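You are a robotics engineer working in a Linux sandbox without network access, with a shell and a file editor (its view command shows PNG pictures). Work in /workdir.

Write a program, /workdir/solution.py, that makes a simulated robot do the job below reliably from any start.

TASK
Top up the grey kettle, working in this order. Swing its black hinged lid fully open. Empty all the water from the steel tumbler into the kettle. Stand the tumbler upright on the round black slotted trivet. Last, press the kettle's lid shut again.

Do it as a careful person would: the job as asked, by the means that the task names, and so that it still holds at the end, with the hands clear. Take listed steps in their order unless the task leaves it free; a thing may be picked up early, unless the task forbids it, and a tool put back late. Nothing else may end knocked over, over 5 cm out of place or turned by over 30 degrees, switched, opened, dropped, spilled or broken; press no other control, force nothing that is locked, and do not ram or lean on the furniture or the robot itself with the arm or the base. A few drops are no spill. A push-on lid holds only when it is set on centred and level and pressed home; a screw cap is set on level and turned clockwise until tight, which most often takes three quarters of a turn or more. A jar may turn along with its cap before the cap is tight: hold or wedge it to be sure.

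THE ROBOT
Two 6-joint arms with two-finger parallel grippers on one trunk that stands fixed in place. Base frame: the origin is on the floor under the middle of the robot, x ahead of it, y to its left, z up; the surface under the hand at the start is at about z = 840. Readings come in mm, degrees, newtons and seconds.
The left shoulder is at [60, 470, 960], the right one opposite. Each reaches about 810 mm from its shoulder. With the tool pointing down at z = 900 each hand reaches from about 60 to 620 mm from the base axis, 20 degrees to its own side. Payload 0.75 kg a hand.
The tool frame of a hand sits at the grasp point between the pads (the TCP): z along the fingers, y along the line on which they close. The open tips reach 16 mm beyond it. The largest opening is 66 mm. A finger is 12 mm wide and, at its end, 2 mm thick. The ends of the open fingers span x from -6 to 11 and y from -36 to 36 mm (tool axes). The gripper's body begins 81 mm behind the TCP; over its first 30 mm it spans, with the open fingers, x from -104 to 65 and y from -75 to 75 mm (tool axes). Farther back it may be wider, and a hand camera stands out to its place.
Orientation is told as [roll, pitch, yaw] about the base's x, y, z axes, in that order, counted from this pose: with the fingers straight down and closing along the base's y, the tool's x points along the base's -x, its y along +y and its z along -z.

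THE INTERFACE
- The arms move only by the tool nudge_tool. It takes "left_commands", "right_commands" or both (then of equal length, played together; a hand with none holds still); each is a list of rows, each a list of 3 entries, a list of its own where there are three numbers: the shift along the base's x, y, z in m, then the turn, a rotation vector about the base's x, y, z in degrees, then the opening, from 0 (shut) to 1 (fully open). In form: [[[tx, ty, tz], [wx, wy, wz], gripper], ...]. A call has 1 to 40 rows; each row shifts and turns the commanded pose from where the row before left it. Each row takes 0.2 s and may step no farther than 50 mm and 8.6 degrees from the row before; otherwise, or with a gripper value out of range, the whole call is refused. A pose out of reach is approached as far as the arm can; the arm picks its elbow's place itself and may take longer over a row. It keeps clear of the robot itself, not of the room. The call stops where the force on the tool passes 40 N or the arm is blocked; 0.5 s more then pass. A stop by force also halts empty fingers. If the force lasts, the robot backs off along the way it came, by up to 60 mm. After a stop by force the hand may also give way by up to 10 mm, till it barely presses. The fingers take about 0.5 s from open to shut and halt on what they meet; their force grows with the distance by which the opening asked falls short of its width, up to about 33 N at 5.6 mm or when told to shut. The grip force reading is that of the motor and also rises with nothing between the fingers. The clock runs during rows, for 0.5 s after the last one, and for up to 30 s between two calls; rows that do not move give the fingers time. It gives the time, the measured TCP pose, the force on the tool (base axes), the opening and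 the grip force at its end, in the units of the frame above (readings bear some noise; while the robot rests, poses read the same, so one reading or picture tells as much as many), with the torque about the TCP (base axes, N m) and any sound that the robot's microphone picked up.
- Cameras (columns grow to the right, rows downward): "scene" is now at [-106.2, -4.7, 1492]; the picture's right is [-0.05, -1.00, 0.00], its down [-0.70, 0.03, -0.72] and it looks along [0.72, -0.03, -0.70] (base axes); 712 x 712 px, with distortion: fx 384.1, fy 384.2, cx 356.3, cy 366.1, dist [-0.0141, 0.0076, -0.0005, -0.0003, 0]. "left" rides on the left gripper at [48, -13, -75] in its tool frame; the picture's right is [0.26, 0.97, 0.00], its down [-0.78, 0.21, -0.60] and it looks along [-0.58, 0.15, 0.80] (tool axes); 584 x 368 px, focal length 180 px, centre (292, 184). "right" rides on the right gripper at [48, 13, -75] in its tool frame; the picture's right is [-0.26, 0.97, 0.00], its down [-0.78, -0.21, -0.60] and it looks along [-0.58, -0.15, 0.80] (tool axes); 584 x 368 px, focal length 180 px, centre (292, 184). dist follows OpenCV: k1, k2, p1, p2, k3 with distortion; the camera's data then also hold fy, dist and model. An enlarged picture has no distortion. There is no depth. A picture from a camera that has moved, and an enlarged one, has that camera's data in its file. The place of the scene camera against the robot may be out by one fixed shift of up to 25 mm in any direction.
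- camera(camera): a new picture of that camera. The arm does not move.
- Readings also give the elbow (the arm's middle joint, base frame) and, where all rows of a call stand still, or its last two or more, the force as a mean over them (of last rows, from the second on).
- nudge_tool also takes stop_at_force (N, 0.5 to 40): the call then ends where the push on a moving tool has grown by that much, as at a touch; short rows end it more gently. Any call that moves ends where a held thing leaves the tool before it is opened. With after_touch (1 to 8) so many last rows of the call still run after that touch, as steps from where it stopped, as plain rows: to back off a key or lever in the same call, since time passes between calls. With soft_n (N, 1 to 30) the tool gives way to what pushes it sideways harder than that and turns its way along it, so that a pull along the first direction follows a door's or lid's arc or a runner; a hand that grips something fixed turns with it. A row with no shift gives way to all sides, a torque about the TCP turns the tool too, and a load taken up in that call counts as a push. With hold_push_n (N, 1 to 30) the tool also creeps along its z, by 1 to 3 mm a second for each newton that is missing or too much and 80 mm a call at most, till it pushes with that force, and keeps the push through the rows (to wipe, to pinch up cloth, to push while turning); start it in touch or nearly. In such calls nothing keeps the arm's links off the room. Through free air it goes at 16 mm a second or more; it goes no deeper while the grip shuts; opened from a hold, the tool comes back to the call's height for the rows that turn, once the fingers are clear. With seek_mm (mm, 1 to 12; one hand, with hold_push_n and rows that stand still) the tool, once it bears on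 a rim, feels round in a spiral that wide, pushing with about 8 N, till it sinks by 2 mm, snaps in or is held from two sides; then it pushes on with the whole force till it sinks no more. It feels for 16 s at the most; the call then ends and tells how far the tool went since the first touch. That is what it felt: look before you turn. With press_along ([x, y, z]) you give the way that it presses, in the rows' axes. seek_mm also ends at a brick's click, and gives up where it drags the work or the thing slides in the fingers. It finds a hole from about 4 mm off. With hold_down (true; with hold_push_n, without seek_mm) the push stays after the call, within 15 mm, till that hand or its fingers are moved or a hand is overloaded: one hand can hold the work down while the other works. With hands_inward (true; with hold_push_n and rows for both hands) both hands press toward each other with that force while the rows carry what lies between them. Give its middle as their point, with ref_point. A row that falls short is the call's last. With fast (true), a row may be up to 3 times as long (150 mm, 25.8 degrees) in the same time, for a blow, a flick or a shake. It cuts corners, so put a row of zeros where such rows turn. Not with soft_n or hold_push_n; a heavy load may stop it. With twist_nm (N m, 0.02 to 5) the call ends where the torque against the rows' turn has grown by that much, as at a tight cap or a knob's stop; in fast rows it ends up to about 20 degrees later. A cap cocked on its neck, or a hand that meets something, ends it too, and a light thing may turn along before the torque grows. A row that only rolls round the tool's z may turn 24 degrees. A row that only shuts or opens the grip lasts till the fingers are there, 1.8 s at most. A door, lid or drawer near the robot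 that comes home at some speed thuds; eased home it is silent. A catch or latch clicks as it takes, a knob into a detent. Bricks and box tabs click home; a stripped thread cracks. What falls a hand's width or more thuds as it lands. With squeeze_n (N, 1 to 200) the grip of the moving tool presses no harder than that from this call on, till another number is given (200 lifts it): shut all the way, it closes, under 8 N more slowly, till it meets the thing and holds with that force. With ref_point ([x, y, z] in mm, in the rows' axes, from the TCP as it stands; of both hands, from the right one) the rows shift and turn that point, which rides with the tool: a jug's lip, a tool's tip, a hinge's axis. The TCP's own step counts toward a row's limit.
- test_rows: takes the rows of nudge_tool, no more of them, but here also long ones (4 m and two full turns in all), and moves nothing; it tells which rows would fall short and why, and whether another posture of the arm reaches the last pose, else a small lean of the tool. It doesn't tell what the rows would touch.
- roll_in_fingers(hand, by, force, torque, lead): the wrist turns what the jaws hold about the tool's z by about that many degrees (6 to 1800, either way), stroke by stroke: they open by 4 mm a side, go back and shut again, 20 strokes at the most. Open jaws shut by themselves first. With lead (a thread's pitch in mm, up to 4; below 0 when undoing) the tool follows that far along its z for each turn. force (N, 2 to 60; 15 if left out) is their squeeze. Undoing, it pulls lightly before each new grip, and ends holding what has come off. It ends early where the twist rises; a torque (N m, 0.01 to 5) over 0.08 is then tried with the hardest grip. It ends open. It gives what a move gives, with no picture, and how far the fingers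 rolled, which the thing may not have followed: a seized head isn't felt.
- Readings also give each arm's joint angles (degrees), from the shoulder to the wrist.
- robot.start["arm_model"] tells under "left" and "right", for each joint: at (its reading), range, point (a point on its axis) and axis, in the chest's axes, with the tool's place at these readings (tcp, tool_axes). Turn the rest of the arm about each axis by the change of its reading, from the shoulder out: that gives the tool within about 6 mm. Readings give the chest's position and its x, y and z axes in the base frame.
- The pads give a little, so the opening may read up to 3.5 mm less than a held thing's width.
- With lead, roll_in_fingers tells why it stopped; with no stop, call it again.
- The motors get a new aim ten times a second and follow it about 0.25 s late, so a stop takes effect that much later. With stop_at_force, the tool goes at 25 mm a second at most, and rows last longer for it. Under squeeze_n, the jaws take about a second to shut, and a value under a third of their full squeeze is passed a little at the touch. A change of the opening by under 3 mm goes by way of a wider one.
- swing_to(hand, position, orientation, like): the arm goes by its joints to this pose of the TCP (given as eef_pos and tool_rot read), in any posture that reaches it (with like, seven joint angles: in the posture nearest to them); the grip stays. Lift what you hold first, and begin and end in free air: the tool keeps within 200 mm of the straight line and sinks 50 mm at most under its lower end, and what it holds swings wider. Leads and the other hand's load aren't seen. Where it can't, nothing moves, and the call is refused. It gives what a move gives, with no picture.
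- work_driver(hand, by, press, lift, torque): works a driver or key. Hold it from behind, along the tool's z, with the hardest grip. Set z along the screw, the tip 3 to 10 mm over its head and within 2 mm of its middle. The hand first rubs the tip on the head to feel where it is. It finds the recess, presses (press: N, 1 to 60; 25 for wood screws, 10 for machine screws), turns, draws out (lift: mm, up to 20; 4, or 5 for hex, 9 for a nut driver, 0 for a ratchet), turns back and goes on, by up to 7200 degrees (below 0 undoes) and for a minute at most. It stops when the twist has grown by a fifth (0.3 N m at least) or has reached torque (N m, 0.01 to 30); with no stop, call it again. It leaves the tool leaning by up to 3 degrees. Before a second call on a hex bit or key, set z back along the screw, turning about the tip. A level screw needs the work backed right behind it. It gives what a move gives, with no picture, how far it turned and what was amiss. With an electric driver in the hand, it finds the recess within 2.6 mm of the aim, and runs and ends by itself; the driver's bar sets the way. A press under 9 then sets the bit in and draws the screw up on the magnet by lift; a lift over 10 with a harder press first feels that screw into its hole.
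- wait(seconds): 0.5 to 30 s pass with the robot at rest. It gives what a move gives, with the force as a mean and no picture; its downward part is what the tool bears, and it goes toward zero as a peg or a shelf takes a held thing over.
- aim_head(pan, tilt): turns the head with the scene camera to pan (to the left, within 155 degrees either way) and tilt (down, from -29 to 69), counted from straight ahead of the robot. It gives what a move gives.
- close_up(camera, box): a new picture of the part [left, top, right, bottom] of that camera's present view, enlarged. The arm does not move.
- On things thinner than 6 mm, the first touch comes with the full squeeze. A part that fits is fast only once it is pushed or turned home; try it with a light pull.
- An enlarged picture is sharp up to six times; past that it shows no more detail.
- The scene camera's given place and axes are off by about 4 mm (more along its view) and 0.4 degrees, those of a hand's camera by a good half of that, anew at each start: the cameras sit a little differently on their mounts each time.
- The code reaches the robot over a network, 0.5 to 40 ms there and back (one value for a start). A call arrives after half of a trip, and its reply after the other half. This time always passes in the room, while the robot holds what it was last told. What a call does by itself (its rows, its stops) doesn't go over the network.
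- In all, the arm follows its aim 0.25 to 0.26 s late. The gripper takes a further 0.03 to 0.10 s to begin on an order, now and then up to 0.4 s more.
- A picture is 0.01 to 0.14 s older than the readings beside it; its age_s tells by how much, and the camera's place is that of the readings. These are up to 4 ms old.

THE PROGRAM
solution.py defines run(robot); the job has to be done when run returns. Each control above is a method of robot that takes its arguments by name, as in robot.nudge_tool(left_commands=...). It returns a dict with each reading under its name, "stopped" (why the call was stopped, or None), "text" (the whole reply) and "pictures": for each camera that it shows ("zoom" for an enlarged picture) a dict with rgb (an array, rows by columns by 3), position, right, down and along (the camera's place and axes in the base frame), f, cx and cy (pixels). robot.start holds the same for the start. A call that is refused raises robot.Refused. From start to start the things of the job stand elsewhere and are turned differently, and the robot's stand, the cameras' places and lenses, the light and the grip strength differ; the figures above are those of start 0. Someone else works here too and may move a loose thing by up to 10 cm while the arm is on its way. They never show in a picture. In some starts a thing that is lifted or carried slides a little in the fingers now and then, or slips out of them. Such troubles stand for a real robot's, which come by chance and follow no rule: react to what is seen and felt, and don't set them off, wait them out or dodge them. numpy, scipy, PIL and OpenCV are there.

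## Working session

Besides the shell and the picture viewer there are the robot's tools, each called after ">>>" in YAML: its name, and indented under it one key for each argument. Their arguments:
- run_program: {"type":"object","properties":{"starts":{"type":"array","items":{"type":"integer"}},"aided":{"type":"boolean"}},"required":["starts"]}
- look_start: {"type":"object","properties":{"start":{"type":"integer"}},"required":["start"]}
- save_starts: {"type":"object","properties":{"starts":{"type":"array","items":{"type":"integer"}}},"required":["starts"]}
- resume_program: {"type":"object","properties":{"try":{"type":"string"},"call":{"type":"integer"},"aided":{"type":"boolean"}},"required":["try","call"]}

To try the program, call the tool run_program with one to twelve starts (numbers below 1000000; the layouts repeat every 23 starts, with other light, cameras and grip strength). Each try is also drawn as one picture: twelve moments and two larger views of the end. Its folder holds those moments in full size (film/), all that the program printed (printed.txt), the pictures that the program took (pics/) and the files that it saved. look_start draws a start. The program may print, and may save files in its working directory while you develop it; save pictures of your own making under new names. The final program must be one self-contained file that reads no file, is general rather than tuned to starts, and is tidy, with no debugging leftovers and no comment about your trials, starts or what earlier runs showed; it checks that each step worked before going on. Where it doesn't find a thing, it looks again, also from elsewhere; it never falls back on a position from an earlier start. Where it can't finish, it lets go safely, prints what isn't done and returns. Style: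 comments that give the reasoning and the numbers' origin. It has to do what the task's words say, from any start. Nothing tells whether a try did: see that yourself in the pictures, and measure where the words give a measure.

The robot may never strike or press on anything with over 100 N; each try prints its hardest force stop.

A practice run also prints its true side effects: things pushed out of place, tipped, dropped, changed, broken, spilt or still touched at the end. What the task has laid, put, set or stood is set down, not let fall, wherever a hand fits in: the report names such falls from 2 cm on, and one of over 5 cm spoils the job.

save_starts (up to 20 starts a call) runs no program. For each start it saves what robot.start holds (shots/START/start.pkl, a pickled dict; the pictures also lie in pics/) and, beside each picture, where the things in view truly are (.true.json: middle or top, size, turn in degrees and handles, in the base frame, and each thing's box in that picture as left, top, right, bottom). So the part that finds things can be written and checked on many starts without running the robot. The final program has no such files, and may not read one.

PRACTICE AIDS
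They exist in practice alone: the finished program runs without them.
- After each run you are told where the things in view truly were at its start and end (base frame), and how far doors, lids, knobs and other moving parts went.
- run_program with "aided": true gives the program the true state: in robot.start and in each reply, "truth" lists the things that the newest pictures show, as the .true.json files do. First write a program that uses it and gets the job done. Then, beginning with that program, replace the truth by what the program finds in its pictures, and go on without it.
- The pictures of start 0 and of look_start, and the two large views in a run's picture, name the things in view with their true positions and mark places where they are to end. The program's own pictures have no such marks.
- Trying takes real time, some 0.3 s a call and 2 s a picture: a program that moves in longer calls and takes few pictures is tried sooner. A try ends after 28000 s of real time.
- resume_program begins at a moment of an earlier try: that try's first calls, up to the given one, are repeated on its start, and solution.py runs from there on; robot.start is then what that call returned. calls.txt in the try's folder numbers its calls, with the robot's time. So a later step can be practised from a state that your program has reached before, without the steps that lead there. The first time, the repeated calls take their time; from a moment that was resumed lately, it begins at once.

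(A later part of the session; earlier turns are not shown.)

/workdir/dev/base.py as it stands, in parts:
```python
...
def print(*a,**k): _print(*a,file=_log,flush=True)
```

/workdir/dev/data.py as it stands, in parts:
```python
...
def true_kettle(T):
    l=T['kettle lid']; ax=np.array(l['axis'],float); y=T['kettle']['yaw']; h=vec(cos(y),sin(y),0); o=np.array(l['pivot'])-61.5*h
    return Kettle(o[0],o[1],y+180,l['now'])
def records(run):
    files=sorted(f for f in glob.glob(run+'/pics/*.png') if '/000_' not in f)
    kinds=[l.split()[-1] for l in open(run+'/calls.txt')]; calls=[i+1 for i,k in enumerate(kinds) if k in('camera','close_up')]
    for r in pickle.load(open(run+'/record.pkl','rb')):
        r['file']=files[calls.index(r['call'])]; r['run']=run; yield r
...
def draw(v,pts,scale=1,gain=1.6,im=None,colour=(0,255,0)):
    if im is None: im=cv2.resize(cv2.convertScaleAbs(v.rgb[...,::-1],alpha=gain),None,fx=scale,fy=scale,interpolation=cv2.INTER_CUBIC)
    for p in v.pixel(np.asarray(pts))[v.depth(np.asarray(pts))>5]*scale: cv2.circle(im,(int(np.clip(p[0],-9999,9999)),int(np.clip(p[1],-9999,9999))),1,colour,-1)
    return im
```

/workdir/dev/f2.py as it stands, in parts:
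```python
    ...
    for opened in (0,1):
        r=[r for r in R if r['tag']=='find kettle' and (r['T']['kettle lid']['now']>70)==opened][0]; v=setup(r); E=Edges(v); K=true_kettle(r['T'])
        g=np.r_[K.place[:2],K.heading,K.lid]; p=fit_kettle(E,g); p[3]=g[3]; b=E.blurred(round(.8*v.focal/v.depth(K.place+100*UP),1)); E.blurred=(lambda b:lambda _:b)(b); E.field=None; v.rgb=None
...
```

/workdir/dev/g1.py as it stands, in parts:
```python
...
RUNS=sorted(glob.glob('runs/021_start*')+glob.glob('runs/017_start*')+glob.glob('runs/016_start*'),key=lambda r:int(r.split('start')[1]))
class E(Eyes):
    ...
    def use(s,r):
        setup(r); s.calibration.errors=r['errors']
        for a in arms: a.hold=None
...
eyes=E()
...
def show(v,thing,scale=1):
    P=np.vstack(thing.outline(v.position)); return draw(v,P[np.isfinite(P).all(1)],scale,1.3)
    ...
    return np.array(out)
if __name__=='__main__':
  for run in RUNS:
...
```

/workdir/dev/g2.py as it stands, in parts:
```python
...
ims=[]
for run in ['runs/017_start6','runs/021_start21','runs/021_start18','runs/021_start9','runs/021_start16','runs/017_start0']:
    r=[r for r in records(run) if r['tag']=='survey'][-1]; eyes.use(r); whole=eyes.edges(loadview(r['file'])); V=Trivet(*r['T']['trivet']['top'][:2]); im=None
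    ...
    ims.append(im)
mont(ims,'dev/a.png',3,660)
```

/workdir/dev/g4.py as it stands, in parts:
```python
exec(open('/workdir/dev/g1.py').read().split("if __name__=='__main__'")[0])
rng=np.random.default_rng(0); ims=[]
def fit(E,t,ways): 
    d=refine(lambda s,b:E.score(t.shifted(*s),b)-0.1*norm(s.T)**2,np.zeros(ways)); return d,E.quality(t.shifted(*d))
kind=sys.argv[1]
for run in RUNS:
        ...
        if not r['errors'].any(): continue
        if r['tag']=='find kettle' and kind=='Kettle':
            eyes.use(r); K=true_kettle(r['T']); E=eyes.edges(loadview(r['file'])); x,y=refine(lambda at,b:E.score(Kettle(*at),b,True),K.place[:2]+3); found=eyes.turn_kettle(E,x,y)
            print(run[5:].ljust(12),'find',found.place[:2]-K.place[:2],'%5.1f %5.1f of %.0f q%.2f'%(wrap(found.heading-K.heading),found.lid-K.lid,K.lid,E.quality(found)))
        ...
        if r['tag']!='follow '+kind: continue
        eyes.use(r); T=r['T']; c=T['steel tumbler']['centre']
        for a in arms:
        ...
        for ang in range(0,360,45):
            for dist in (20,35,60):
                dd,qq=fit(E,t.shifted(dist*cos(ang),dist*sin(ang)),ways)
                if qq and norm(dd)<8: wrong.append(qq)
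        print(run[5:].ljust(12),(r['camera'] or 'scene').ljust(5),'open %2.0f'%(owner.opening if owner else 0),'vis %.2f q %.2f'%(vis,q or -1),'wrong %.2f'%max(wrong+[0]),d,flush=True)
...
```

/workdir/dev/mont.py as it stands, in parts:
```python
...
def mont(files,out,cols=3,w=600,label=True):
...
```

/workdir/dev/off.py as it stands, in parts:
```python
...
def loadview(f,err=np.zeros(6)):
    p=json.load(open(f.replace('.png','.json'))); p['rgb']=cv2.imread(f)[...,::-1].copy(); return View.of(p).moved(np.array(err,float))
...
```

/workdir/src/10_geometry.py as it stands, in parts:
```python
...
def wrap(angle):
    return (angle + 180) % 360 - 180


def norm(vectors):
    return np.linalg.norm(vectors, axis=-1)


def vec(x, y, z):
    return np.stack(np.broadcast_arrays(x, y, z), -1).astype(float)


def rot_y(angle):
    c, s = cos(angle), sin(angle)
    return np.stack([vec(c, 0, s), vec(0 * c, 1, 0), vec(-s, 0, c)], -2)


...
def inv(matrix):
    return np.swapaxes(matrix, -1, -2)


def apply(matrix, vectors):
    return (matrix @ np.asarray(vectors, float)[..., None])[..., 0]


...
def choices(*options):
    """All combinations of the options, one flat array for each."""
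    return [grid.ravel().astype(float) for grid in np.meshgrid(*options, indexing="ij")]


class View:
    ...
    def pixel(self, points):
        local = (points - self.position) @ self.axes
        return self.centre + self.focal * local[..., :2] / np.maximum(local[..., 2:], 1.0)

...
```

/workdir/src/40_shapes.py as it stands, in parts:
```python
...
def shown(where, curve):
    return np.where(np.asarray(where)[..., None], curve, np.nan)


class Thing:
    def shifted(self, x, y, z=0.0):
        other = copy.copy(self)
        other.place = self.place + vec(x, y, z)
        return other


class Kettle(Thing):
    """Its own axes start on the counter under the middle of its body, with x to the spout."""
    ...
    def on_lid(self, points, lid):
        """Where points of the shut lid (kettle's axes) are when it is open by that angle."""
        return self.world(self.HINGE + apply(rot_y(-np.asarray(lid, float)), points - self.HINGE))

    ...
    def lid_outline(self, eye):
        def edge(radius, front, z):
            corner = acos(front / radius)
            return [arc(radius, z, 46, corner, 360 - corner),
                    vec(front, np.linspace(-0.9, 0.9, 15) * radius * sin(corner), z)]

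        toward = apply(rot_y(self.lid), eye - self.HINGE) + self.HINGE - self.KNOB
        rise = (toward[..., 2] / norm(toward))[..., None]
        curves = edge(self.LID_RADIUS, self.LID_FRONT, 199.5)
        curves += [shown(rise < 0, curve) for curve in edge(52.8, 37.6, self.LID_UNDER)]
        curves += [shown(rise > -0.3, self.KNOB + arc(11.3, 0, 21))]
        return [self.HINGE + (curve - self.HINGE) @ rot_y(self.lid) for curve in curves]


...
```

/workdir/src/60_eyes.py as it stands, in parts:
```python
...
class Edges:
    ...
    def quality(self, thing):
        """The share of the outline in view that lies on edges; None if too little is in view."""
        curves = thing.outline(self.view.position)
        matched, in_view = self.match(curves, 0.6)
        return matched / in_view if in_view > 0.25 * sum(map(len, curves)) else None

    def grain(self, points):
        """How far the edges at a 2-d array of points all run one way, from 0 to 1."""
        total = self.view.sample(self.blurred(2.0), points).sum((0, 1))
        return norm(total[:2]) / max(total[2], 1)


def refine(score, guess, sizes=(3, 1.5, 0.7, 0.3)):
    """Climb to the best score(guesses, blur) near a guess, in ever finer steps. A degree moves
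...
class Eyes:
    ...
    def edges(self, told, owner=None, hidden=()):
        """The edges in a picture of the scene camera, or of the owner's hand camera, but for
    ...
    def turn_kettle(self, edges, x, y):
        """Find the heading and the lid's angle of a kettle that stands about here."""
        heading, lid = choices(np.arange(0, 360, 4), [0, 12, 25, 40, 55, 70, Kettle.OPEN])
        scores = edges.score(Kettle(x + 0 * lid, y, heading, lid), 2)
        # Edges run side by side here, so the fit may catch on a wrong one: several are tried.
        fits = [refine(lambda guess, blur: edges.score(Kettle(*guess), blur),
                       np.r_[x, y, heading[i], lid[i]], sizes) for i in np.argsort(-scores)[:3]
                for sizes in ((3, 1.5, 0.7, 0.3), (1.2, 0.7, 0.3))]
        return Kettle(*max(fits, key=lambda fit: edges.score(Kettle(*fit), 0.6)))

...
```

```bash
cd /workdir && python3 - <<'EOF'
s=open('src/60_eyes.py').read()
s=s.replace('''    def grain(self, points):''','''    def fitted(self, thing, rough=False):
        """The thing shifted along the counter to where it matches best, within some 12 mm."""
        def score(shifts, blur):
            return self.score(thing.shifted(*shifts), blur, rough)

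        shifts = np.array(choices(*[np.arange(-12, 13, 1.5)] * 2))
        return thing.shifted(*refine(score, shifts[:, score(shifts, 1).argmax()], (0.7, 0.3)))

    def grain(self, points):''')
open('src/60_eyes.py','w').write(s)
s=open('dev/g4.py').read()
s=s.replace("def fit(E,t,ways): \n","def fit(E,t,ways): \n    if ways==2: u=E.fitted(t); return (u.place-t.place)[:2],E.quality(u)\n")
s=s.replace("(20,35,60)","(25,40,60,90)").replace("if qq and norm(dd)<8","if qq")
s=s.replace("        eyes.use(r); T=r['T']","        if r['camera'] and kind=='Trivet': continue\n        eyes.use(r); T=r['T']")
s=s.replace("x,y=refine(lambda at,b:E.score(Kettle(*at),b,True),K.place[:2]+3)","x,y=E.fitted(Kettle(*K.place[:2]+3),True).place[:2]")
open('dev/g4.py','w').write(s)
EOF
python3 dev/g4.py Trivet > dev/o1.txt & timeout 560 python3 dev/g4.py Kettle > dev/o2.txt; wait; cat dev/o1.txt; grep find dev/o2.txt | awk '{printf "%s %s\n",$1,substr($0,18)}' | paste - - - - | head -50
```

```text
017_start0   scene open  0 vis 0.63 q 0.66 wrong 0.36 [ 1.5 -1.9]
016_start0   scene open  0 vis 0.61 q 0.66 wrong 0.35 [ 1.8 -2.2]
017_start1   scene open  0 vis 0.56 q 0.63 wrong 0.35 [-4.2 -2.7]
017_start2   scene open  0 vis 0.43 q 0.59 wrong 0.36 [ 0.8 -1.8]
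017_start3   scene open  0 vis 0.74 q 0.63 wrong 0.35 [-4.1 -3. ]
021_start4   scene open  0 vis 0.63 q 0.60 wrong 0.30 [-1.1 -4.9]
017_start5   scene open  0 vis 0.67 q 0.73 wrong 0.45 [3.3 1.8]
017_start6   scene open  0 vis 0.71 q 0.70 wrong 0.37 [ 2.6 -0.3]
017_start7   scene open  0 vis 0.72 q 0.67 wrong 0.68 [4.5 4.5]
016_start8   scene open  0 vis 0.60 q 0.65 wrong 0.34 [-3.4 -1.1]
021_start9   scene open  0 vis 0.62 q 0.68 wrong 0.68 [-7.9  6.4]
017_start10  scene open  0 vis 0.62 q 0.71 wrong 0.42 [1.9 3.8]
021_start11  scene open  0 vis 0.61 q 0.71 wrong 0.71 [6.  4.1]
017_start11  scene open  0 vis 0.59 q 0.71 wrong 0.72 [5.3 4.2]
021_start12  scene open  0 vis 0.58 q 0.68 wrong 0.39 [-0.7  1.8]
017_start13  scene open  0 vis 0.56 q 0.77 wrong 0.39 [ 1.9 -1.9]
017_start14  scene open  0 vis 0.56 q 0.66 wrong 0.35 [-1.5 -0.7]
021_start15  scene open  0 vis 0.73 q 0.66 wrong 0.36 [-4.5  0.3]
021_start16  scene open  0 vis 0.32 q 0.62 wrong 0.29 [5.2 0.4]
021_start17  scene open  0 vis 0.62 q 0.68 wrong 0.40 [3.4 1.9]
021_start18  scene open  0 vis 0.61 q 0.61 wrong 0.61 [ 3.7 -4.2]
021_start19  scene open  0 vis 0.33 q 0.65 wrong 0.42 [-4.1  1.8]
021_start20  scene open  0 vis 0.59 q 0.74 wrong 0.42 [-0.4  2.2]
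021_start21  scene open  0 vis 0.54 q 0.69 wrong 0.41 [3.7 2.7]
021_start22  scene open  0 vis 0.63 q 0.65 wrong 0.33 [-2.7 -0.8]
017_start0  [ 4.2 -2.2]   0.2   0.3 of -0 q0.61	017_start0  [ 3.  -1.6]  -0.6 -86.5 of 82 q0.56	017_start0  [ 3.  -1.5]  -0.6 -86.6 of 82 q0.56	017_start0  [ 4.2 -2.3]   0.3   0.3 of -0 q0.61
017_start0  [ 4.2 -2.3]   0.3   0.3 of -0 q0.61	016_start0  [ 4.5 -2. ]   0.0   0.6 of -0 q0.61	016_start0  [ 4.1 -2.7]  -0.1 -86.7 of 82 q0.56	016_start0  [ 4.1 -2.7]  -0.1 -86.6 of 82 q0.56
016_start0  [ 4.1 -2.7]  -0.1 -86.6 of 82 q0.56	016_start0  [ 4.1 -2.7]  -0.1 -86.6 of 82 q0.56	016_start0  [ 4.1 -2.7]  -0.1 -86.6 of 82 q0.56	016_start0  [ 4.1 -2.7]  -0.1 -86.6 of 82 q0.56
016_start0  [ 4.1 -2.7]  -0.1 -86.6 of 82 q0.56	017_start1  [-1.8 -2.2]  -0.2   0.0 of -0 q0.68	017_start1  [-2.6 -2.7]   0.6   0.1 of 82 q0.69	017_start1  [-2.6 -2.7]   0.6   0.1 of 82 q0.69
017_start1  [-1.5 -3. ]   0.5   0.0 of -0 q0.68	017_start1  [-1.5 -3. ]   0.5   0.0 of -0 q0.68	017_start2  [ 1.  -0.8]   0.7   0.0 of -0 q0.67	017_start2  [ 0.  -0.4]  -0.5   0.0 of 82 q0.71
017_start2  [ 0.  -0.4]  -0.5   0.1 of 82 q0.72	017_start2  [ 0.7 -0.3]   0.2   0.0 of -0 q0.67	017_start2  [ 0.7 -0.3]   0.2   0.0 of -0 q0.67	017_start3  [-1.  -3.5]  -0.1   0.7 of -0 q0.60
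017_start3  [-1.2 -3.1]   0.2 -85.9 of 82 q0.55	017_start3  [-1.2 -3.1]   0.2 -85.8 of 82 q0.56	017_start3  [-1.1 -3. ]   0.4   0.4 of -0 q0.61	017_start3  [-1.1 -3. ]   0.4   0.4 of -0 q0.61
021_start4  [ 2.3 -4.2]  -0.9   0.3 of -0 q0.65	021_start4  [ 1.4 -4.2]  -1.0   0.0 of 82 q0.59	021_start4  [ 1.4 -4.5]  -0.9   0.1 of 82 q0.58	021_start4  [ 1.4 -4.2]  -1.0   0.1 of 82 q0.59
021_start4  [ 1.5 -4.2]  -0.9   0.1 of 82 q0.59	021_start4  [ 1.4 -4.2]  -1.0   0.1 of 82 q0.59	021_start4  [ 1.4 -4.2]  -1.0   0.1 of 82 q0.59	021_start4  [ 1.4 -4.2]  -1.0   0.1 of 82 q0.59
017_start5  [2.3 2.6]   0.2   0.3 of -0 q0.64	017_start5  [1.2 2.3]  -0.3  -0.1 of 82 q0.65	017_start5  [1.2 2.3]  -0.3  -0.3 of 82 q0.65	017_start5  [2.3 2.7]   0.1   0.3 of -0 q0.65
017_start5  [2.3 2.7]   0.1   0.3 of -0 q0.65	017_start6  [3.  2.2]  -0.4   0.3 of -0 q0.64	017_start6  [2.2 1.2]  -0.1   0.2 of 82 q0.64	017_start6  [2.2 1.2]   0.0   0.5 of 82 q0.64
017_start6  [1.9 1.2]   0.0   0.5 of 82 q0.65	017_start6  [3.3 2.2]  -0.3   0.3 of -0 q0.66	017_start6  [3.3 2.2]  -0.3   0.3 of -0 q0.66	017_start7  [2.7 7.2]   0.5   0.7 of -0 q0.64
017_start7  [2.3 6.8]   1.0   0.0 of 82 q0.59	017_start7  [2.2 6.8]   1.0  -0.2 of 82 q0.59	017_start7  [2.2 6.8]   1.0   0.1 of 82 q0.59	017_start7  [3.  7.1]   0.0   0.7 of -0 q0.64
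017_start7  [2.9 7.1]   0.1   0.7 of -0 q0.64	016_start8  [-0.3 -1.5]  -0.3   0.3 of -0 q0.62	016_start8  [-0.7 -1.5]   0.0   0.0 of 82 q0.60	016_start8  [-0.7 -1.5]  -0.1  -0.2 of 82 q0.60
016_start8  [-0.7 -1.5]  -0.1  -0.2 of 82 q0.60	016_start8  [-0.3 -1.5]  -0.2   0.3 of -0 q0.62	016_start8  [-0.3 -1.5]  -0.2   0.3 of -0 q0.62	021_start9  [-10.1   7.1]   0.7  -0.3 of -0 q0.66
021_start9  [-9.   7.1]   0.7  -0.4 of -0 q0.66	021_start9  [-9.6  6.4]   0.9  -0.3 of -0 q0.65	021_start9  [-9.8  6.8]   0.6   0.0 of 82 q0.60	021_start9  [-9.8  6.8]   0.6   0.1 of 82 q0.60
021_start9  [-9.8  6.8]   0.6   0.1 of 82 q0.60	021_start9  [-9.8  7. ]   0.5   0.1 of 82 q0.60	021_start9  [-9.8  6.8]   0.6   0.1 of 82 q0.60	021_start9  [-9.8  6.8]   0.6   0.1 of 82 q0.60
021_start9  [-9.8  6.8]   0.6   0.1 of 82 q0.60	021_start9  [-9.8  7. ]   0.5   0.1 of 82 q0.60	017_start9  [-8.7  8.3]   0.7   0.0 of -0 q0.64	017_start9  [-8.2  8.6]   0.8   0.0 of -0 q0.63
017_start9  [-7.9  8.1]   1.0   0.0 of -0 q0.63	017_start9  [-8.3  8.6]   0.5   0.0 of -0 q0.63	017_start9  [-7.9  7.8]   1.0   0.0 of -0 q0.63	017_start9  [-8.6  8.2]   0.1   0.3 of -0 q0.63
017_start10  [0.2 4.8]   1.0  -0.3 of -0 q0.66	017_start10  [-1.2  4.5]  -0.1  -0.7 of 82 q0.70	017_start10  [-1.2  4.5]  -0.2  -0.7 of 82 q0.70	017_start10  [-1.2  4.5]  -0.2  -0.7 of 82 q0.70
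017_start10  [-1.2  4.5]  -0.1  -0.6 of 82 q0.70	017_start10  [0.  4.9]   1.0  -0.3 of -0 q0.66	017_start10  [0.  4.9]   1.0  -0.3 of -0 q0.66	021_start11  [3.7 6.4]   0.9   0.0 of -0 q0.69
021_start11  [2.5 6.4]   1.1   0.2 of 82 q0.73	021_start11  [2.6 6.4]   1.1   0.2 of 82 q0.72	021_start11  [3.6 6.7]   1.0   0.0 of -0 q0.69	021_start11  [3.6 6.7]   1.0   0.0 of -0 q0.68
017_start11  [2.7 7.1]   0.9   0.0 of -0 q0.70	017_start11  [0.7 6.7]   0.5   0.0 of 75 q0.70	017_start11  [0.7 6.7]   0.5   0.0 of 75 q0.70	017_start11  [1.4 6.3]   1.4  -0.2 of 75 q0.71
017_start11  [1.1 6.3]   1.4   0.1 of 75 q0.71	017_start11  [1.  6.3]   1.4   0.0 of 82 q0.73	017_start11  [1.  6.3]   1.4   0.1 of 82 q0.73	017_start11  [1.5 6.4]   1.0   0.3 of -0 q0.68
017_start11  [1.8 6.4]   1.0   0.0 of -0 q0.68	021_start12  [0.4 2.9]   0.0   0.4 of -0 q0.63	021_start12  [-0.4  2.5]  -0.4   0.0 of 82 q0.58	021_start12  [-0.4  2.2]  -0.3   0.1 of 82 q0.58
021_start12  [-0.4  2.2]  -0.3   0.1 of 82 q0.58	021_start12  [-0.4  2.2]  -0.3   0.1 of 82 q0.58	021_start12  [-0.4  2.2]  -0.3   0.1 of 82 q0.58	021_start12  [-0.4  2.2]  -0.3   0.1 of 82 q0.58
021_start12  [-0.4  2.2]  -0.3   0.1 of 82 q0.58	017_start13  [ 5.1 -2.7]  -0.4  -0.3 of -0 q0.65	017_start13  [ 3.6 -3. ]  -0.3  -0.5 of 82 q0.67	017_start13  [ 3.6 -3. ]  -0.3  -0.5 of 82 q0.67
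017_start13  [ 5.1 -2.7]   0.1  -0.3 of -0 q0.66	017_start13  [ 4.8 -3. ]  -0.5   0.0 of -0 q0.65	017_start14  [0.  1.8]   0.5   1.1 of -0 q0.59	017_start14  [0.  1.8]   1.0  -0.3 of 82 q0.55
017_start14  [-0.3  1.8]   1.0  -0.6 of 82 q0.54	017_start14  [-0.4  0.8]   0.2   1.1 of -0 q0.58	017_start14  [-0.4  0.8]   0.2   1.1 of -0 q0.58	021_start15  [-3.8  0.8]  -0.4   0.3 of -0 q0.65
021_start15  [-3.5  0.3]   0.4   0.3 of 82 q0.58	021_start15  [-3.5  0.3]   0.4   0.1 of 82 q0.58	021_start15  [-3.7  0.3]  -0.1   0.3 of -0 q0.65	021_start15  [-3.7  0.3]  -0.1   0.3 of -0 q0.65
021_start16  [5.5 2.2]   0.8  -0.3 of -0 q0.61	021_start16  [4.  1.3]  -0.2 -86.4 of 82 q0.58	021_start16  [4.1 1.3]  -0.1 -86.5 of 82 q0.57	021_start16  [4.5 1.4]   0.1  -0.3 of -0 q0.61
021_start16  [4.5 1.4]  -0.0   0.0 of -0 q0.61	021_start17  [4.  2.2]  -0.2  -0.4 of -0 q0.66	021_start17  [2.4 0.8]   0.2  -0.2 of 82 q0.67	021_start17  [2.4 0.8]   0.2  -0.2 of 82 q0.67
021_start17  [4.  1.8]   0.0  -0.3 of -0 q0.66	021_start17  [3.7 1.8]   0.1   0.0 of -0 q0.66	021_start18  [ 7.8 -4.9]  -0.7   0.4 of -0 q0.65	021_start18  [ 8.  -5.2]  -0.7  -2.5 of 82 q0.60
021_start18  [ 8.  -5.2]  -0.7  -2.4 of 82 q0.60	021_start18  [ 8.  -5.2]  -0.7  -2.4 of 82 q0.60	021_start18  [ 8.  -5.2]  -0.7  -2.7 of 82 q0.60	021_start18  [ 8.2 -5.2]  -0.7  -2.5 of 82 q0.60
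021_start18  [ 8.  -5.2]  -0.7  -2.4 of 82 q0.60	021_start18  [ 8.  -5.2]  -0.7  -2.4 of 82 q0.60	021_start18  [ 8.  -5.2]  -0.7  -2.4 of 82 q0.60	021_start19  [-4.5  2.6]  -0.5  -0.3 of -0 q0.67
021_start19  [-6.   2.3]   0.8   0.2 of 82 q0.56	021_start19  [-6.   2.3]   0.7   0.5 of 82 q0.56	021_start19  [-6.   2.3]   0.8   0.5 of 82 q0.56	021_start19  [-6.   2.3]   0.8   0.5 of 82 q0.56
021_start19  [-6.   2.3]   0.8   0.5 of 82 q0.56	021_start19  [-6.   2.3]   0.8   0.5 of 82 q0.56	021_start19  [-5.9  2.3]   0.8   0.5 of 82 q0.56	021_start20  [-1.1  3.4]   0.3   0.0 of -0 q0.64
021_start20  [-2.3  3. ]   0.1   0.0 of 82 q0.68	021_start20  [-2.2  3. ]   0.2  -0.2 of 82 q0.69	021_start20  [-1.2  3.3]   0.7   0.0 of -0 q0.64	021_start20  [-1.2  3.3]   0.7   0.0 of -0 q0.64
021_start21  [3.5 2.7]  -0.3   0.0 of -0 q0.68	021_start21  [2.4 2.7]   0.7  -0.1 of 82 q0.68	021_start21  [2.3 2.7]   0.7  -0.1 of 82 q0.69	021_start21  [3.8 2.7]   0.1   0.0 of -0 q0.68
021_start21  [3.8 2.7]   0.1   0.0 of -0 q0.68	021_start22  [ 0.3 -0.4]   0.4   0.0 of -0 q0.66	021_start22  [-0.1 -0.4]  -0.4  -0.3 of 82 q0.71	021_start22  [-0.  -0.3]  -0.4  -0.2 of 82 q0.71
021_start22  [-0.1 -0.4]  -0.4  -0.2 of 82 q0.71	021_start22  [-0.1 -0.4]  -0.4  -0.2 of 82 q0.71	021_start22  [-0.1 -0.4]  -0.4  -0.2 of 82 q0.71	021_start22  [-0.1 -0.4]  -0.4  -0.2 of 82 q0.71
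021_start22  [-0.1 -0.4]  -0.4  -0.2 of 82 q0.71			
```

```bash
cd /workdir && grep -v find dev/o2.txt | awk '{print}' | cut -c1-90 | paste - - | head -70; python3 - <<'EOF'
s=open('src/40_shapes.py').read()
s=s.replace('''        curves = edge(self.LID_RADIUS, self.LID_FRONT, 199.5)
''','''        round_edge, front_edge = edge(self.LID_RADIUS, self.LID_FRONT, 199.5)
        # The round edge of a shut lid lies on the rim, and would match with the lid open too.
        curves = [shown(np.asarray(self.lid)[..., None] > 20, round_edge), front_edge]
''')
open('src/40_shapes.py','w').write(s)
EOF
cat > dev/g5.py <<'EOF'
exec(open('/workdir/dev/g1.py').read().split("if __name__=='__main__'")[0])
for run in RUNS[int(sys.argv[1])::2]:
    R=[r for r in records(run) if r['tag']=='find kettle']; pick=[R[0],R[1]]+[r for r in R if r['T']['kettle lid']['now']>70][:1]; out=[]
    for r in pick:
        eyes.use(r); K=true_kettle(r['T']); E=eyes.edges(loadview(r['file'])); x,y=E.fitted(Kettle(*K.place[:2]+3),True).place[:2]; t=time.time(); f=eyes.turn_kettle(E,x,y); t=time.time()-t
        lids=np.arange(-5,90.,1); sc=E.score(Kettle(f.place[0]+0*lids,f.place[1],f.heading+0*lids,lids),.6); far=abs(lids-K.lid)>12
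        hs=np.arange(12,349.,2); sh=E.score(Kettle(f.place[0]+0*hs,f.place[1],f.heading+hs,f.lid+0*hs),.6)
        out.append('%5.1f %5.1f of %2.0f q%.2f lid margin %2.0f head %2.0f'%(wrap(f.heading-K.heading),f.lid-K.lid,abs(K.lid),E.quality(f),E.score(f,.6)-sc[far].max(),E.score(f,.6)-sh.max()))
    print(run[5:].ljust(12),*out,sep=' |',flush=True)
print(t)
EOF
python3 dev/g5.py 0 > dev/o1.txt & python3 dev/g5.py 1 > dev/o3.txt; wait; cat dev/o1.txt dev/o3.txt
```

```text
017_start0   scene open  0 vis 0.14 q -1.00 wrong 0.09 [ 0.  -0.7]	017_start0   left  open 46 vis 0.54 q 0.70 wrong 0.69 [0.  0.8 0.7]
017_start0   scene open  0 vis 0.78 q 0.55 wrong 0.55 [0. 0.]	017_start0   right open 56 vis 0.22 q -1.00 wrong 0.34 [ 1.   0.3 -1. ]
017_start0   scene open  0 vis 0.82 q 0.55 wrong 0.55 [ 0.  -0.3]	017_start0   left  open 46 vis 0.00 q -1.00 wrong 0.18 [0. 0. 0.]
017_start0   scene open  0 vis 0.82 q 0.60 wrong 0.60 [0. 0.]	017_start0   left  open  0 vis 0.24 q -1.00 wrong 0.17 [-0.4 -0.7  0.7]
016_start0   scene open  0 vis 0.15 q -1.00 wrong 0.09 [ 0.3 -0.7]	016_start0   left  open 46 vis 0.54 q 0.70 wrong 0.69 [-0.7  0.   0.3]
016_start0   scene open  0 vis 0.78 q 0.55 wrong 0.55 [0.  0.3]	016_start0   right open 54 vis 0.21 q -1.00 wrong 0.34 [ 0.   0.2 -1.2]
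017_start1   scene open  0 vis 0.60 q 0.71 wrong 0.71 [-0.3  0. ]	017_start1   right open 46 vis 0.47 q 0.41 wrong 0.36 [-2.   0.7  1.5]
017_start1   scene open  0 vis 0.35 q 0.75 wrong 0.75 [0.4 0. ]	017_start1   right open 53 vis 0.16 q -1.00 wrong 0.06 [-0.9  0.   0.7]
017_start1   scene open  0 vis 0.82 q 0.68 wrong 0.68 [0. 0.]	017_start1   right open 46 vis 0.00 q -1.00 wrong 0.00 [0. 0. 0.]
017_start1   scene open  0 vis 0.72 q 0.68 wrong 0.68 [0. 0.]	017_start1   left  open  0 vis 0.33 q 0.53 wrong 0.28 [-1.5 -0.7  0.7]
017_start2   scene open  0 vis 0.71 q 0.67 wrong 0.67 [-0.3  0. ]	017_start2   left  open 46 vis 0.48 q 0.52 wrong 0.48 [-2.3  0.8  0.8]
017_start2   scene open  0 vis 0.51 q 0.76 wrong 0.76 [0.3 0. ]	017_start2   right open 53 vis 0.21 q -1.00 wrong 0.34 [-0.4 -0.7  0.4]
017_start2   scene open  0 vis 0.80 q 0.71 wrong 0.71 [0. 0.]	017_start2   left  open 45 vis 0.26 q 0.59 wrong 0.42 [-4.2 -0.4 -1.2]
017_start2   scene open  0 vis 0.73 q 0.66 wrong 0.66 [0. 0.]	017_start2   left  open  0 vis 0.35 q 0.56 wrong 0.19 [-0.7 -0.8  2.2]
017_start3   scene open  0 vis 0.18 q -1.00 wrong 0.13 [ 0.3 -0.3]	017_start3   left  open 46 vis 0.50 q 0.67 wrong 0.66 [-0.3 -1.2  0.6]
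017_start3   scene open  0 vis 0.79 q 0.54 wrong 0.54 [0. 0.]	017_start3   right open 53 vis 0.24 q -1.00 wrong 0.41 [ 1.4  1.7 -1.8]
017_start3   scene open  0 vis 0.82 q 0.55 wrong 0.55 [0. 0.]	017_start3   left  open 46 vis 0.00 q -1.00 wrong 0.07 [0. 0. 0.]
017_start3   scene open  0 vis 0.82 q 0.60 wrong 0.60 [0. 0.]	017_start3   left  open  0 vis 0.22 q -1.00 wrong 0.30 [-1.3 -0.4  0.7]
021_start4   scene open  0 vis 0.78 q 0.63 wrong 0.63 [-0.3  0. ]	021_start4   left  open 46 vis 0.44 q 0.57 wrong 0.49 [-0.8  0.8  0.4]
021_start4   scene open  0 vis 0.92 q 0.58 wrong 0.58 [0. 0.]	021_start4   right open 54 vis 0.23 q -1.00 wrong 0.44 [-0.3  0.8 -0.8]
017_start5   scene open  0 vis 0.66 q 0.64 wrong 0.64 [-0.3  0. ]	017_start5   left  open 46 vis 0.53 q 0.74 wrong 0.74 [-0.4 -0.4  0.7]
017_start5   scene open  0 vis 0.64 q 0.63 wrong 0.63 [0.3 0. ]	017_start5   right open 54 vis 0.18 q -1.00 wrong 0.08 [-0.7 -0.7 -2.2]
017_start5   scene open  0 vis 0.83 q 0.64 wrong 0.64 [0. 0.]	017_start5   left  open 46 vis 0.00 q -1.00 wrong 0.00 [0. 0. 0.]
017_start5   scene open  0 vis 0.68 q 0.66 wrong 0.66 [0. 0.]	017_start5   left  open  0 vis 0.29 q 0.46 wrong 0.36 [1.1 0.  0.7]
017_start6   scene open  0 vis 0.63 q 0.64 wrong 0.64 [-0.3  0. ]	017_start6   right open 46 vis 0.51 q 0.71 wrong 0.71 [-0.4 -0.7  1.4]
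017_start6   scene open  0 vis 0.91 q 0.63 wrong 0.63 [-0.3  0. ]	017_start6   left  open 55 vis 0.19 q -1.00 wrong 0.23 [ 1.9 -2.6 -0.1]
017_start6   scene open  0 vis 0.91 q 0.64 wrong 0.64 [0.3 0. ]	017_start6   right open 46 vis 0.18 q -1.00 wrong 0.13 [-1.   0.7  1.1]
017_start6   scene open  0 vis 0.80 q 0.66 wrong 0.66 [0. 0.]	017_start6   left  open  0 vis 0.40 q 0.55 wrong 0.43 [-1.1 -1.9  0.3]
017_start6   right open 46 vis 0.27 q 0.58 wrong 0.59 [0.5 0.8 5.2]	017_start7   scene open  0 vis 0.65 q 0.61 wrong 0.61 [-0.3  0. ]
017_start7   right open 46 vis 0.51 q 0.71 wrong 0.71 [-0.8  1.2 -0.3]	017_start7   scene open  0 vis 0.93 q 0.59 wrong 0.59 [0. 0.]
017_start7   left  open 53 vis 0.23 q -1.00 wrong 0.56 [ 1.2 -1.3  0.1]	017_start7   scene open  0 vis 0.96 q 0.59 wrong 0.59 [0. 0.]
017_start7   right open 46 vis 0.13 q -1.00 wrong 0.05 [-0.7  1.4  1. ]	017_start7   scene open  0 vis 0.81 q 0.63 wrong 0.63 [0. 0.]
017_start7   left  open  0 vis 0.26 q 0.58 wrong 0.44 [-1.8  0.7  2.6]	016_start8   scene open  0 vis 0.36 q 0.70 wrong 0.70 [-0.3 -0.3]
016_start8   left  open 46 vis 0.53 q 0.70 wrong 0.27 [ 0.  -0.4  0.3]	016_start8   scene open  0 vis 0.69 q 0.62 wrong 0.62 [0. 0.]
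016_start8   left  open 54 vis 0.19 q -1.00 wrong 0.10 [-0.4  0.   0.4]	016_start8   scene open  0 vis 0.59 q 0.60 wrong 0.60 [0. 0.]
016_start8   left  open 46 vis 0.33 q 0.38 wrong 0.21 [-1.   0.   0.5]	016_start8   scene open  0 vis 0.82 q 0.60 wrong 0.60 [0. 0.]
016_start8   left  open  0 vis 0.21 q -1.00 wrong 0.16 [-0.4  0.  -0.3]	021_start9   scene open  0 vis 0.81 q 0.66 wrong 0.66 [0. 0.]
021_start9   left  open 46 vis 0.33 q 0.56 wrong 0.33 [ 0.4 -2.6 -1.5]	021_start9   scene open  0 vis 0.80 q 0.65 wrong 0.65 [-0.3 -0.3]
021_start9   left  open 46 vis 0.33 q 0.57 wrong 0.34 [ 0.8 -2.6 -1.5]	021_start9   scene open  0 vis 0.80 q 0.65 wrong 0.65 [0. 0.]
021_start9   left  open 46 vis 0.33 q 0.57 wrong 0.35 [ 0.4 -2.7 -1.2]	021_start9   scene open  0 vis 0.37 q 0.71 wrong 0.71 [0.4 0. ]
021_start9   left  open 53 vis 0.31 q 0.53 wrong 0.39 [-0.   1.  -1.6]	017_start9   scene open  0 vis 0.79 q 0.65 wrong 0.65 [-0.3  0. ]
017_start9   left  open 46 vis 0.34 q 0.54 wrong 0.34 [-0.4 -2.3 -3. ]	017_start9   scene open  0 vis 0.79 q 0.64 wrong 0.64 [-0.3 -0.3]
017_start9   left  open 46 vis 0.34 q 0.56 wrong 0.36 [-0.3 -3.  -3.4]	017_start9   scene open  0 vis 0.79 q 0.64 wrong 0.64 [-0.3  0. ]
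017_start9   left  open 46 vis 0.33 q 0.57 wrong 0.43 [-0.8 -3.  -3. ]	017_start9   scene open  0 vis 0.81 q 0.63 wrong 0.63 [-0.3  0. ]
017_start9   left  open 46 vis 0.33 q 0.60 wrong 0.22 [-3.3 -2.2  0.4]	017_start9   scene open  0 vis 0.81 q 0.63 wrong 0.63 [0. 0.]
017_start9   left  open 46 vis 0.35 q 0.59 wrong 0.22 [-3.4 -1.9  0.4]	017_start10  scene open  0 vis 0.66 q 0.64 wrong 0.64 [0. 0.]
017_start10  left  open 46 vis 0.51 q 0.68 wrong 0.67 [-1.5 -1.5  0. ]	017_start10  scene open  0 vis 0.38 q 0.76 wrong 0.76 [1.1 0.3]
017_start10  left  open 53 vis 0.24 q -1.00 wrong 0.48 [-0.5 -1.  -1.2]	017_start10  scene open  0 vis 0.75 q 0.69 wrong 0.69 [0.3 0. ]
017_start10  left  open 46 vis 0.00 q -1.00 wrong 0.00 [0. 0. 0.]	017_start10  scene open  0 vis 0.73 q 0.69 wrong 0.69 [0.3 0. ]
017_start10  left  open 46 vis 0.28 q 0.57 wrong 0.40 [-0.4  1.3  1. ]	017_start10  scene open  0 vis 0.69 q 0.65 wrong 0.66 [0.3 0.3]
017_start10  left  open  0 vis 0.26 q 0.59 wrong 0.44 [-0.3 -1.1  0.3]	021_start11  scene open  0 vis 0.68 q 0.69 wrong 0.69 [0. 0.]
021_start11  left  open 66 vis 0.63 q 0.53 wrong 0.53 [ 1.  -1.5 -3.2]	021_start11  scene open  0 vis 0.58 q 0.73 wrong 0.70 [0. 0.]
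021_start11  left  open 53 vis 0.23 q -1.00 wrong 0.36 [ 0.7 -1.  -0.8]	021_start11  scene open  0 vis 0.78 q 0.72 wrong 0.51 [-0.3  0. ]
021_start11  left  open 42 vis 0.87 q 0.46 wrong 0.46 [-1.1 -1.2 -1.1]	021_start11  scene open  0 vis 0.71 q 0.69 wrong 0.69 [0. 0.]
021_start11  left  open  0 vis 0.45 q 0.59 wrong 0.13 [ 0.7 -0.8 -2.2]	017_start11  scene open  0 vis 0.68 q 0.69 wrong 0.69 [-0.3 -0.3]
017_start11  left  open 66 vis 0.62 q 0.51 wrong 0.49 [-0.3 -0.8  0.2]	017_start11  scene open  0 vis 0.69 q 0.69 wrong 0.48 [0. 0.]
017_start11  left  open 66 vis 0.68 q 0.52 wrong 0.52 [ 0.4 -0.7 -1. ]	017_start11  scene open  0 vis 0.71 q 0.70 wrong 0.70 [0.3 0. ]
017_start11  left  open 66 vis 0.68 q 0.52 wrong 0.51 [ 0.  -1.1 -0.8]	017_start11  scene open  0 vis 0.56 q 0.73 wrong 0.73 [0. 0.]
017_start11  left  open 54 vis 0.18 q -1.00 wrong 0.12 [ 0.  -0.7 -0.1]	017_start11  scene open  0 vis 0.78 q 0.71 wrong 0.45 [-0.3 -0.3]
017_start11  left  open 42 vis 0.88 q 0.48 wrong 0.48 [-1.5 -1.5 -0.3]	017_start11  scene open  0 vis 0.71 q 0.68 wrong 0.68 [0. 0.]
017_start11  left  open  0 vis 0.45 q 0.59 wrong 0.13 [ 1.   0.  -2.8]	021_start12  scene open  0 vis 0.79 q 0.63 wrong 0.63 [0. 0.]
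021_start12  left  open 46 vis 0.64 q 0.64 wrong 0.63 [-0.8 -3.  -2.3]	021_start12  scene open  0 vis 0.43 q 0.70 wrong 0.70 [0.4 0. ]
021_start12  left  open 54 vis 0.33 q 0.62 wrong 0.48 [-0.7  0.  -0.1]	017_start13  scene open  0 vis 0.63 q 0.63 wrong 0.63 [-0.3  0. ]
017_start13  left  open 46 vis 0.48 q 0.37 wrong 0.37 [ 1.3 -2.9  3.4]	017_start13  scene open  0 vis 0.39 q 0.74 wrong 0.74 [0.7 0.4]
017_start13  left  open 55 vis 0.24 q -1.00 wrong 0.56 [ 0.9 -0.7 -1.1]	017_start13  scene open  0 vis 0.77 q 0.67 wrong 0.67 [-0.3  0. ]
017_start13  left  open 46 vis 0.00 q -1.00 wrong 0.00 [0. 0. 0.]	017_start13  scene open  0 vis 0.65 q 0.64 wrong 0.64 [-0.3  0. ]
017_start13  left  open  0 vis 0.26 q 0.66 wrong 0.42 [ 1.5 -0.4  0.8]	017_start14  scene open  0 vis 0.32 q 0.68 wrong 0.68 [-0.4 -0.3]
017_start14  left  open 46 vis 0.52 q 0.75 wrong 0.74 [-0.4 -0.7  0.1]	017_start14  scene open  0 vis 0.58 q 0.61 wrong 0.61 [0. 0.]
017_start14  left  open 54 vis 0.30 q 0.49 wrong 0.42 [-3.8  0.7  1.1]	017_start14  scene open  0 vis 0.82 q 0.55 wrong 0.55 [0. 0.]
017_start14  left  open 46 vis 0.05 q -1.00 wrong 0.12 [1.5 3.  0. ]	017_start14  scene open  0 vis 0.82 q 0.58 wrong 0.58 [-0.3  0. ]
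017_start0   |  0.3   1.5 of  0 q0.55 lid margin  9 head 37 |  0.3  -0.2 of  0 q0.60 lid margin 12 head 49 | -0.5   1.6 of 82 q0.55 lid margin 15 head 41
017_start1   | -1.0   2.8 of  0 q0.50 lid margin  9 head 15 | -0.2   0.0 of  0 q0.68 lid margin 10 head 23 |  0.6   0.1 of 82 q0.69 lid margin 61 head 63
017_start3   |  0.0   3.9 of  0 q0.45 lid margin 10 head 22 |  0.0   0.0 of  0 q0.59 lid margin 12 head 48 |  0.2   1.6 of 82 q0.55 lid margin 18 head 49
017_start5   |  1.5   4.0 of  0 q0.48 lid margin 14 head 22 |  0.2   0.3 of  0 q0.65 lid margin  5 head 30 | -0.3  -0.1 of 82 q0.65 lid margin 41 head 58
017_start7   |  0.4   1.5 of  0 q0.57 lid margin  4 head 43 |  0.5   0.0 of  0 q0.63 lid margin 11 head 52 |  1.0   0.0 of 82 q0.59 lid margin 41 head 87
021_start9   | -0.4   3.3 of  0 q0.49 lid margin  4 head 24 |  0.7  -0.4 of  0 q0.66 lid margin  9 head 49 |  0.6   0.0 of 82 q0.60 lid margin 40 head 79
017_start10  | -0.6  36.7 of  0 q0.33 lid margin  1 head 11 |  0.7  31.7 of  0 q0.48 lid margin  2 head 17 | -0.1  -0.7 of 82 q0.70 lid margin 49 head 72
017_start11  | -1.0   2.1 of  0 q0.58 lid margin  7 head 13 |  0.5   0.3 of  0 q0.69 lid margin  9 head 18 |  0.5   0.0 of 75 q0.70 lid margin 52 head 58
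017_start13  | -2.2  34.0 of  0 q0.39 lid margin -0 head  5 | -0.5  -0.3 of  0 q0.65 lid margin  1 head 15 | -0.3  -0.5 of 82 q0.67 lid margin 47 head 58
021_start15  | -0.3   1.2 of  0 q0.51 lid margin  4 head 29 | -0.3   0.3 of  0 q0.64 lid margin 11 head 48 |  0.5   0.3 of 82 q0.58 lid margin 39 head 76
021_start17  |  1.5   1.9 of  0 q0.51 lid margin 11 head 20 | -0.2  -0.4 of  0 q0.67 lid margin 15 head 27 |  0.2  -0.2 of 82 q0.67 lid margin 61 head 70
021_start19  | -0.5   1.2 of  0 q0.57 lid margin  3 head 36 | -0.4  -0.7 of  0 q0.66 lid margin  9 head 49 |  0.8   0.2 of 82 q0.56 lid margin 33 head 77
021_start21  | -5.0   1.9 of  0 q0.55 lid margin  3 head 16 | -0.3   0.0 of  0 q0.69 lid margin  8 head 24 |  0.7  -0.1 of 82 q0.68 lid margin 60 head 64
0.2574491500854492
016_start0   |  0.3   1.5 of  0 q0.55 lid margin  9 head 37 |  0.0   0.0 of  0 q0.60 lid margin 11 head 49 | -0.2   1.6 of 82 q0.55 lid margin 16 head 42
017_start2   |  0.1  38.8 of  0 q0.31 lid margin  1 head 14 |  0.7   0.0 of  0 q0.67 lid margin  2 head 25 | -0.5   0.0 of 82 q0.71 lid margin 55 head 76
021_start4   | -0.6   1.8 of  0 q0.59 lid margin  9 head 46 | -0.9   0.0 of  0 q0.64 lid margin  9 head 48 | -1.0   0.0 of 82 q0.59 lid margin 35 head 78
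017_start6   | -0.5   1.5 of  0 q0.56 lid margin  4 head 36 | -0.3   0.3 of  0 q0.64 lid margin 10 head 48 | -0.1   0.2 of 82 q0.64 lid margin 48 head 84
016_start8   | -1.9  20.2 of  0 q0.44 lid margin  2 head 27 | -0.2   0.0 of  0 q0.61 lid margin  0 head 37 |  0.0   0.0 of 82 q0.60 lid margin 42 head 70
017_start9   | -0.4   3.3 of  0 q0.49 lid margin  4 head 24 |  0.7  -0.3 of  0 q0.64 lid margin  8 head 48
021_start11  | -1.0   2.1 of  0 q0.58 lid margin  7 head 13 |  0.9   0.0 of  0 q0.70 lid margin  9 head 19 |  1.1   0.2 of 82 q0.73 lid margin 58 head 65
021_start12  | -0.2   2.2 of  0 q0.51 lid margin  8 head 28 |  0.0   0.0 of  0 q0.63 lid margin 13 head 52 | -0.4   0.0 of 82 q0.58 lid margin 42 head 82
017_start14  | -0.7   2.0 of  0 q0.54 lid margin 14 head 35 |  0.4   0.8 of  0 q0.57 lid margin 13 head 41 |  1.0  -0.3 of 82 q0.55 lid margin 25 head 61
021_start16  |  0.0   2.1 of  0 q0.51 lid margin  6 head 30 |  0.8  -0.6 of  0 q0.60 lid margin  7 head 42 | -0.1   1.9 of 82 q0.56 lid margin 13 head 44
021_start18  | -0.2   0.4 of  0 q0.63 lid margin  4 head 41 | -0.8   0.3 of  0 q0.64 lid margin  6 head 45 | -0.7  -2.5 of 82 q0.60 lid margin 37 head 76
021_start20  |  1.7  37.5 of  0 q0.29 lid margin  1 head  9 |  0.4   0.0 of  0 q0.65 lid margin  7 head 24 |  0.1   0.0 of 82 q0.68 lid margin 67 head 77
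021_start22  |  0.6   0.7 of  0 q0.62 lid margin  7 head 18 |  0.4   0.0 of  0 q0.67 lid margin  7 head 18 | -0.4  -0.3 of 82 q0.71 lid margin 61 head 75
0.26551079750061035
```

```bash
cd /workdir && python3 - <<'EOF'
s=open('src/60_eyes.py').read()
s=s.replace('''        heading, lid = choices(np.arange(0, 360, 4), [0, 12, 25, 40, 55, 70, Kettle.OPEN])
''','''        # The lid rests only shut or beyond 75 degrees; from anywhere between it falls shut.
        heading, lid = choices(np.arange(0, 360, 4), [1, Kettle.OPEN - 2])
''')
open('src/60_eyes.py','w').write(s)
s=open('dev/g5.py').read()
s=s.replace("far=abs(lids-K.lid)>12","far=(abs(lids-K.lid)>30)&((lids<12)|(lids>70))")
open('dev/g5.py','w').write(s)
EOF
python3 dev/g5.py 0 > dev/o1.txt & python3 dev/g5.py 1 > dev/o3.txt; wait; cat dev/o1.txt dev/o3.txt
```

```text
017_start0   |  0.4   1.4 of  0 q0.55 lid margin 20 head 36 |  0.2  -0.2 of  0 q0.60 lid margin 22 head 49 | -1.5   2.9 of 82 q0.46 lid margin 25 head 50
017_start1   | -0.9   2.9 of  0 q0.51 lid margin 11 head 15 | -0.2   0.2 of  0 q0.68 lid margin 15 head 23 |  0.6   0.2 of 82 q0.69 lid margin 72 head 63
017_start3   |  0.2   3.8 of  0 q0.45 lid margin 21 head 22 | -0.1   0.1 of  0 q0.59 lid margin 27 head 48 |  0.2   1.6 of 82 q0.55 lid margin 20 head 49
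017_start5   |  1.4   4.0 of  0 q0.48 lid margin 18 head 21 |  0.2   0.2 of  0 q0.65 lid margin 12 head 30 | -0.3  -0.2 of 82 q0.65 lid margin 64 head 59
017_start7   |  0.3   1.4 of  0 q0.57 lid margin 13 head 43 |  0.5  -0.1 of  0 q0.63 lid margin 18 head 53 |  1.0   0.0 of 82 q0.59 lid margin 60 head 87
021_start9   | -0.4   3.4 of  0 q0.49 lid margin 20 head 24 |  0.7  -0.5 of  0 q0.66 lid margin 20 head 49 |  0.5   0.2 of 82 q0.60 lid margin 54 head 78
017_start10  | -0.3   3.5 of  0 q0.47 lid margin 16 head 12 | -0.4  -0.2 of  0 q0.67 lid margin 14 head 16 | -0.1  -0.8 of 82 q0.70 lid margin 77 head 72
017_start11  | -1.1   2.1 of  0 q0.58 lid margin 17 head 14 |  0.5   0.2 of  0 q0.69 lid margin 17 head 17 |  0.5   0.1 of 75 q0.70 lid margin 64 head 58
017_start13  | -0.6   2.1 of  0 q0.57 lid margin 15 head 12 | -0.5  -0.2 of  0 q0.65 lid margin 11 head 15 | -0.3  -0.4 of 82 q0.67 lid margin 71 head 58
021_start15  | -0.3   1.3 of  0 q0.51 lid margin 19 head 29 | -0.3   0.2 of  0 q0.64 lid margin 19 head 48 |  0.5   0.2 of 82 q0.58 lid margin 56 head 78
021_start17  |  1.5   1.9 of  0 q0.51 lid margin 20 head 20 | -0.2  -0.5 of  0 q0.67 lid margin 19 head 26 |  0.3  -0.3 of 82 q0.67 lid margin 75 head 70
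021_start19  | -0.5   1.4 of  0 q0.57 lid margin 14 head 37 | -0.4  -0.6 of  0 q0.66 lid margin 18 head 49 |  0.9   0.4 of 82 q0.56 lid margin 52 head 76
021_start21  | -5.0   2.1 of  0 q0.55 lid margin 16 head 16 | -0.3   0.1 of  0 q0.69 lid margin 19 head 24 |  0.7  -0.1 of 82 q0.68 lid margin 76 head 64
0.20354938507080078
016_start0   |  0.4   1.4 of  0 q0.55 lid margin 20 head 36 |  0.2   0.1 of  0 q0.60 lid margin 22 head 49 | -0.2  -4.0 of 82 q0.54 lid margin 17 head 43
017_start2   |  0.0   2.5 of  0 q0.46 lid margin 15 head  9 |  0.7   0.1 of  0 q0.67 lid margin 14 head 26 | -0.5   0.0 of 82 q0.71 lid margin 76 head 76
021_start4   | -0.2   1.7 of  0 q0.59 lid margin 20 head 46 | -0.9   0.1 of  0 q0.64 lid margin 22 head 47 | -1.0   0.0 of 82 q0.59 lid margin 56 head 78
017_start6   | -0.6   1.6 of  0 q0.56 lid margin 13 head 37 | -0.4   0.2 of  0 q0.64 lid margin 15 head 49 |  0.0   0.3 of 82 q0.64 lid margin 59 head 84
016_start8   | -2.2   3.7 of  0 q0.48 lid margin  9 head 28 | -0.3  -0.2 of  0 q0.61 lid margin 10 head 38 | -0.1  -0.1 of 82 q0.60 lid margin 50 head 70
017_start9   | -0.4   3.4 of  0 q0.49 lid margin 20 head 24 |  0.7  -0.4 of  0 q0.64 lid margin 20 head 48
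021_start11  | -1.1   2.1 of  0 q0.58 lid margin 17 head 14 |  0.9   0.1 of  0 q0.70 lid margin 16 head 19 |  1.1   0.2 of 82 q0.73 lid margin 73 head 65
021_start12  | -0.2   2.2 of  0 q0.51 lid margin 22 head 28 |  0.0  -0.1 of  0 q0.63 lid margin 28 head 52 | -0.3   0.2 of 82 q0.59 lid margin 54 head 81
017_start14  | -0.7   2.1 of  0 q0.54 lid margin 21 head 36 |  0.4   1.0 of  0 q0.57 lid margin 21 head 40 |  1.0  -0.3 of 82 q0.55 lid margin 25 head 61
021_start16  |  0.0   2.2 of  0 q0.51 lid margin 16 head 30 |  0.8  -0.5 of  0 q0.60 lid margin 17 head 44 |  0.2   1.8 of 82 q0.55 lid margin 19 head 43
021_start18  | -0.2   0.6 of  0 q0.63 lid margin  8 head 41 | -0.8   0.3 of  0 q0.64 lid margin  8 head 45 | -0.7  -2.6 of 82 q0.60 lid margin 57 head 76
021_start20  |  1.4   4.6 of  0 q0.43 lid margin 17 head 12 |  0.4   0.1 of  0 q0.65 lid margin 15 head 25 |  0.1   0.0 of 82 q0.68 lid margin 81 head 77
021_start22  |  0.7   0.8 of  0 q0.62 lid margin 14 head 18 |  0.3  -0.1 of  0 q0.67 lid margin 15 head 18 | -0.4  -0.1 of 82 q0.71 lid margin 82 head 75
0.20254778861999512
```

```bash
cd /workdir && cat > dev/g6.py <<'EOF'
exec(open('/workdir/dev/g1.py').read().split("if __name__=='__main__'")[0])
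ims=[]
for run in ['runs/017_start0','runs/021_start16','runs/017_start14','runs/021_start18']:
    r=[r for r in records(run) if r['tag']=='find kettle' and r['T']['kettle lid']['now']>70][0]
    eyes.use(r); K=true_kettle(r['T']); E=eyes.edges(loadview(r['file'])); x,y=E.fitted(Kettle(*K.place[:2]+3),True).place[:2]; f=eyes.turn_kettle(E,x,y); f.lid=K.lid
    c=(E.view.pixel(f.on_lid(vec(0,0,200),82))*2).astype(int)
    for im in (draw(E.view,np.zeros((0,3)),2,2.0),show(E.view,f,2)): ims.append(np.pad(im,((300,300),(300,300),(0,0)))[c[1]+20:c[1]+580,c[0]+60:c[0]+540])
    eye=apply(inv(f.axes),E.view.position-f.place); t=apply(rot_y(f.lid), eye - f.HINGE) + f.HINGE - f.KNOB; print(t[2]/norm(t))
mont(ims,'dev/a.png',4,480)
EOF
python3 dev/g6.py
```

```text
0.03343066695914229
0.057738764652083475
0.25340791971071625
0.9038980412361856
```

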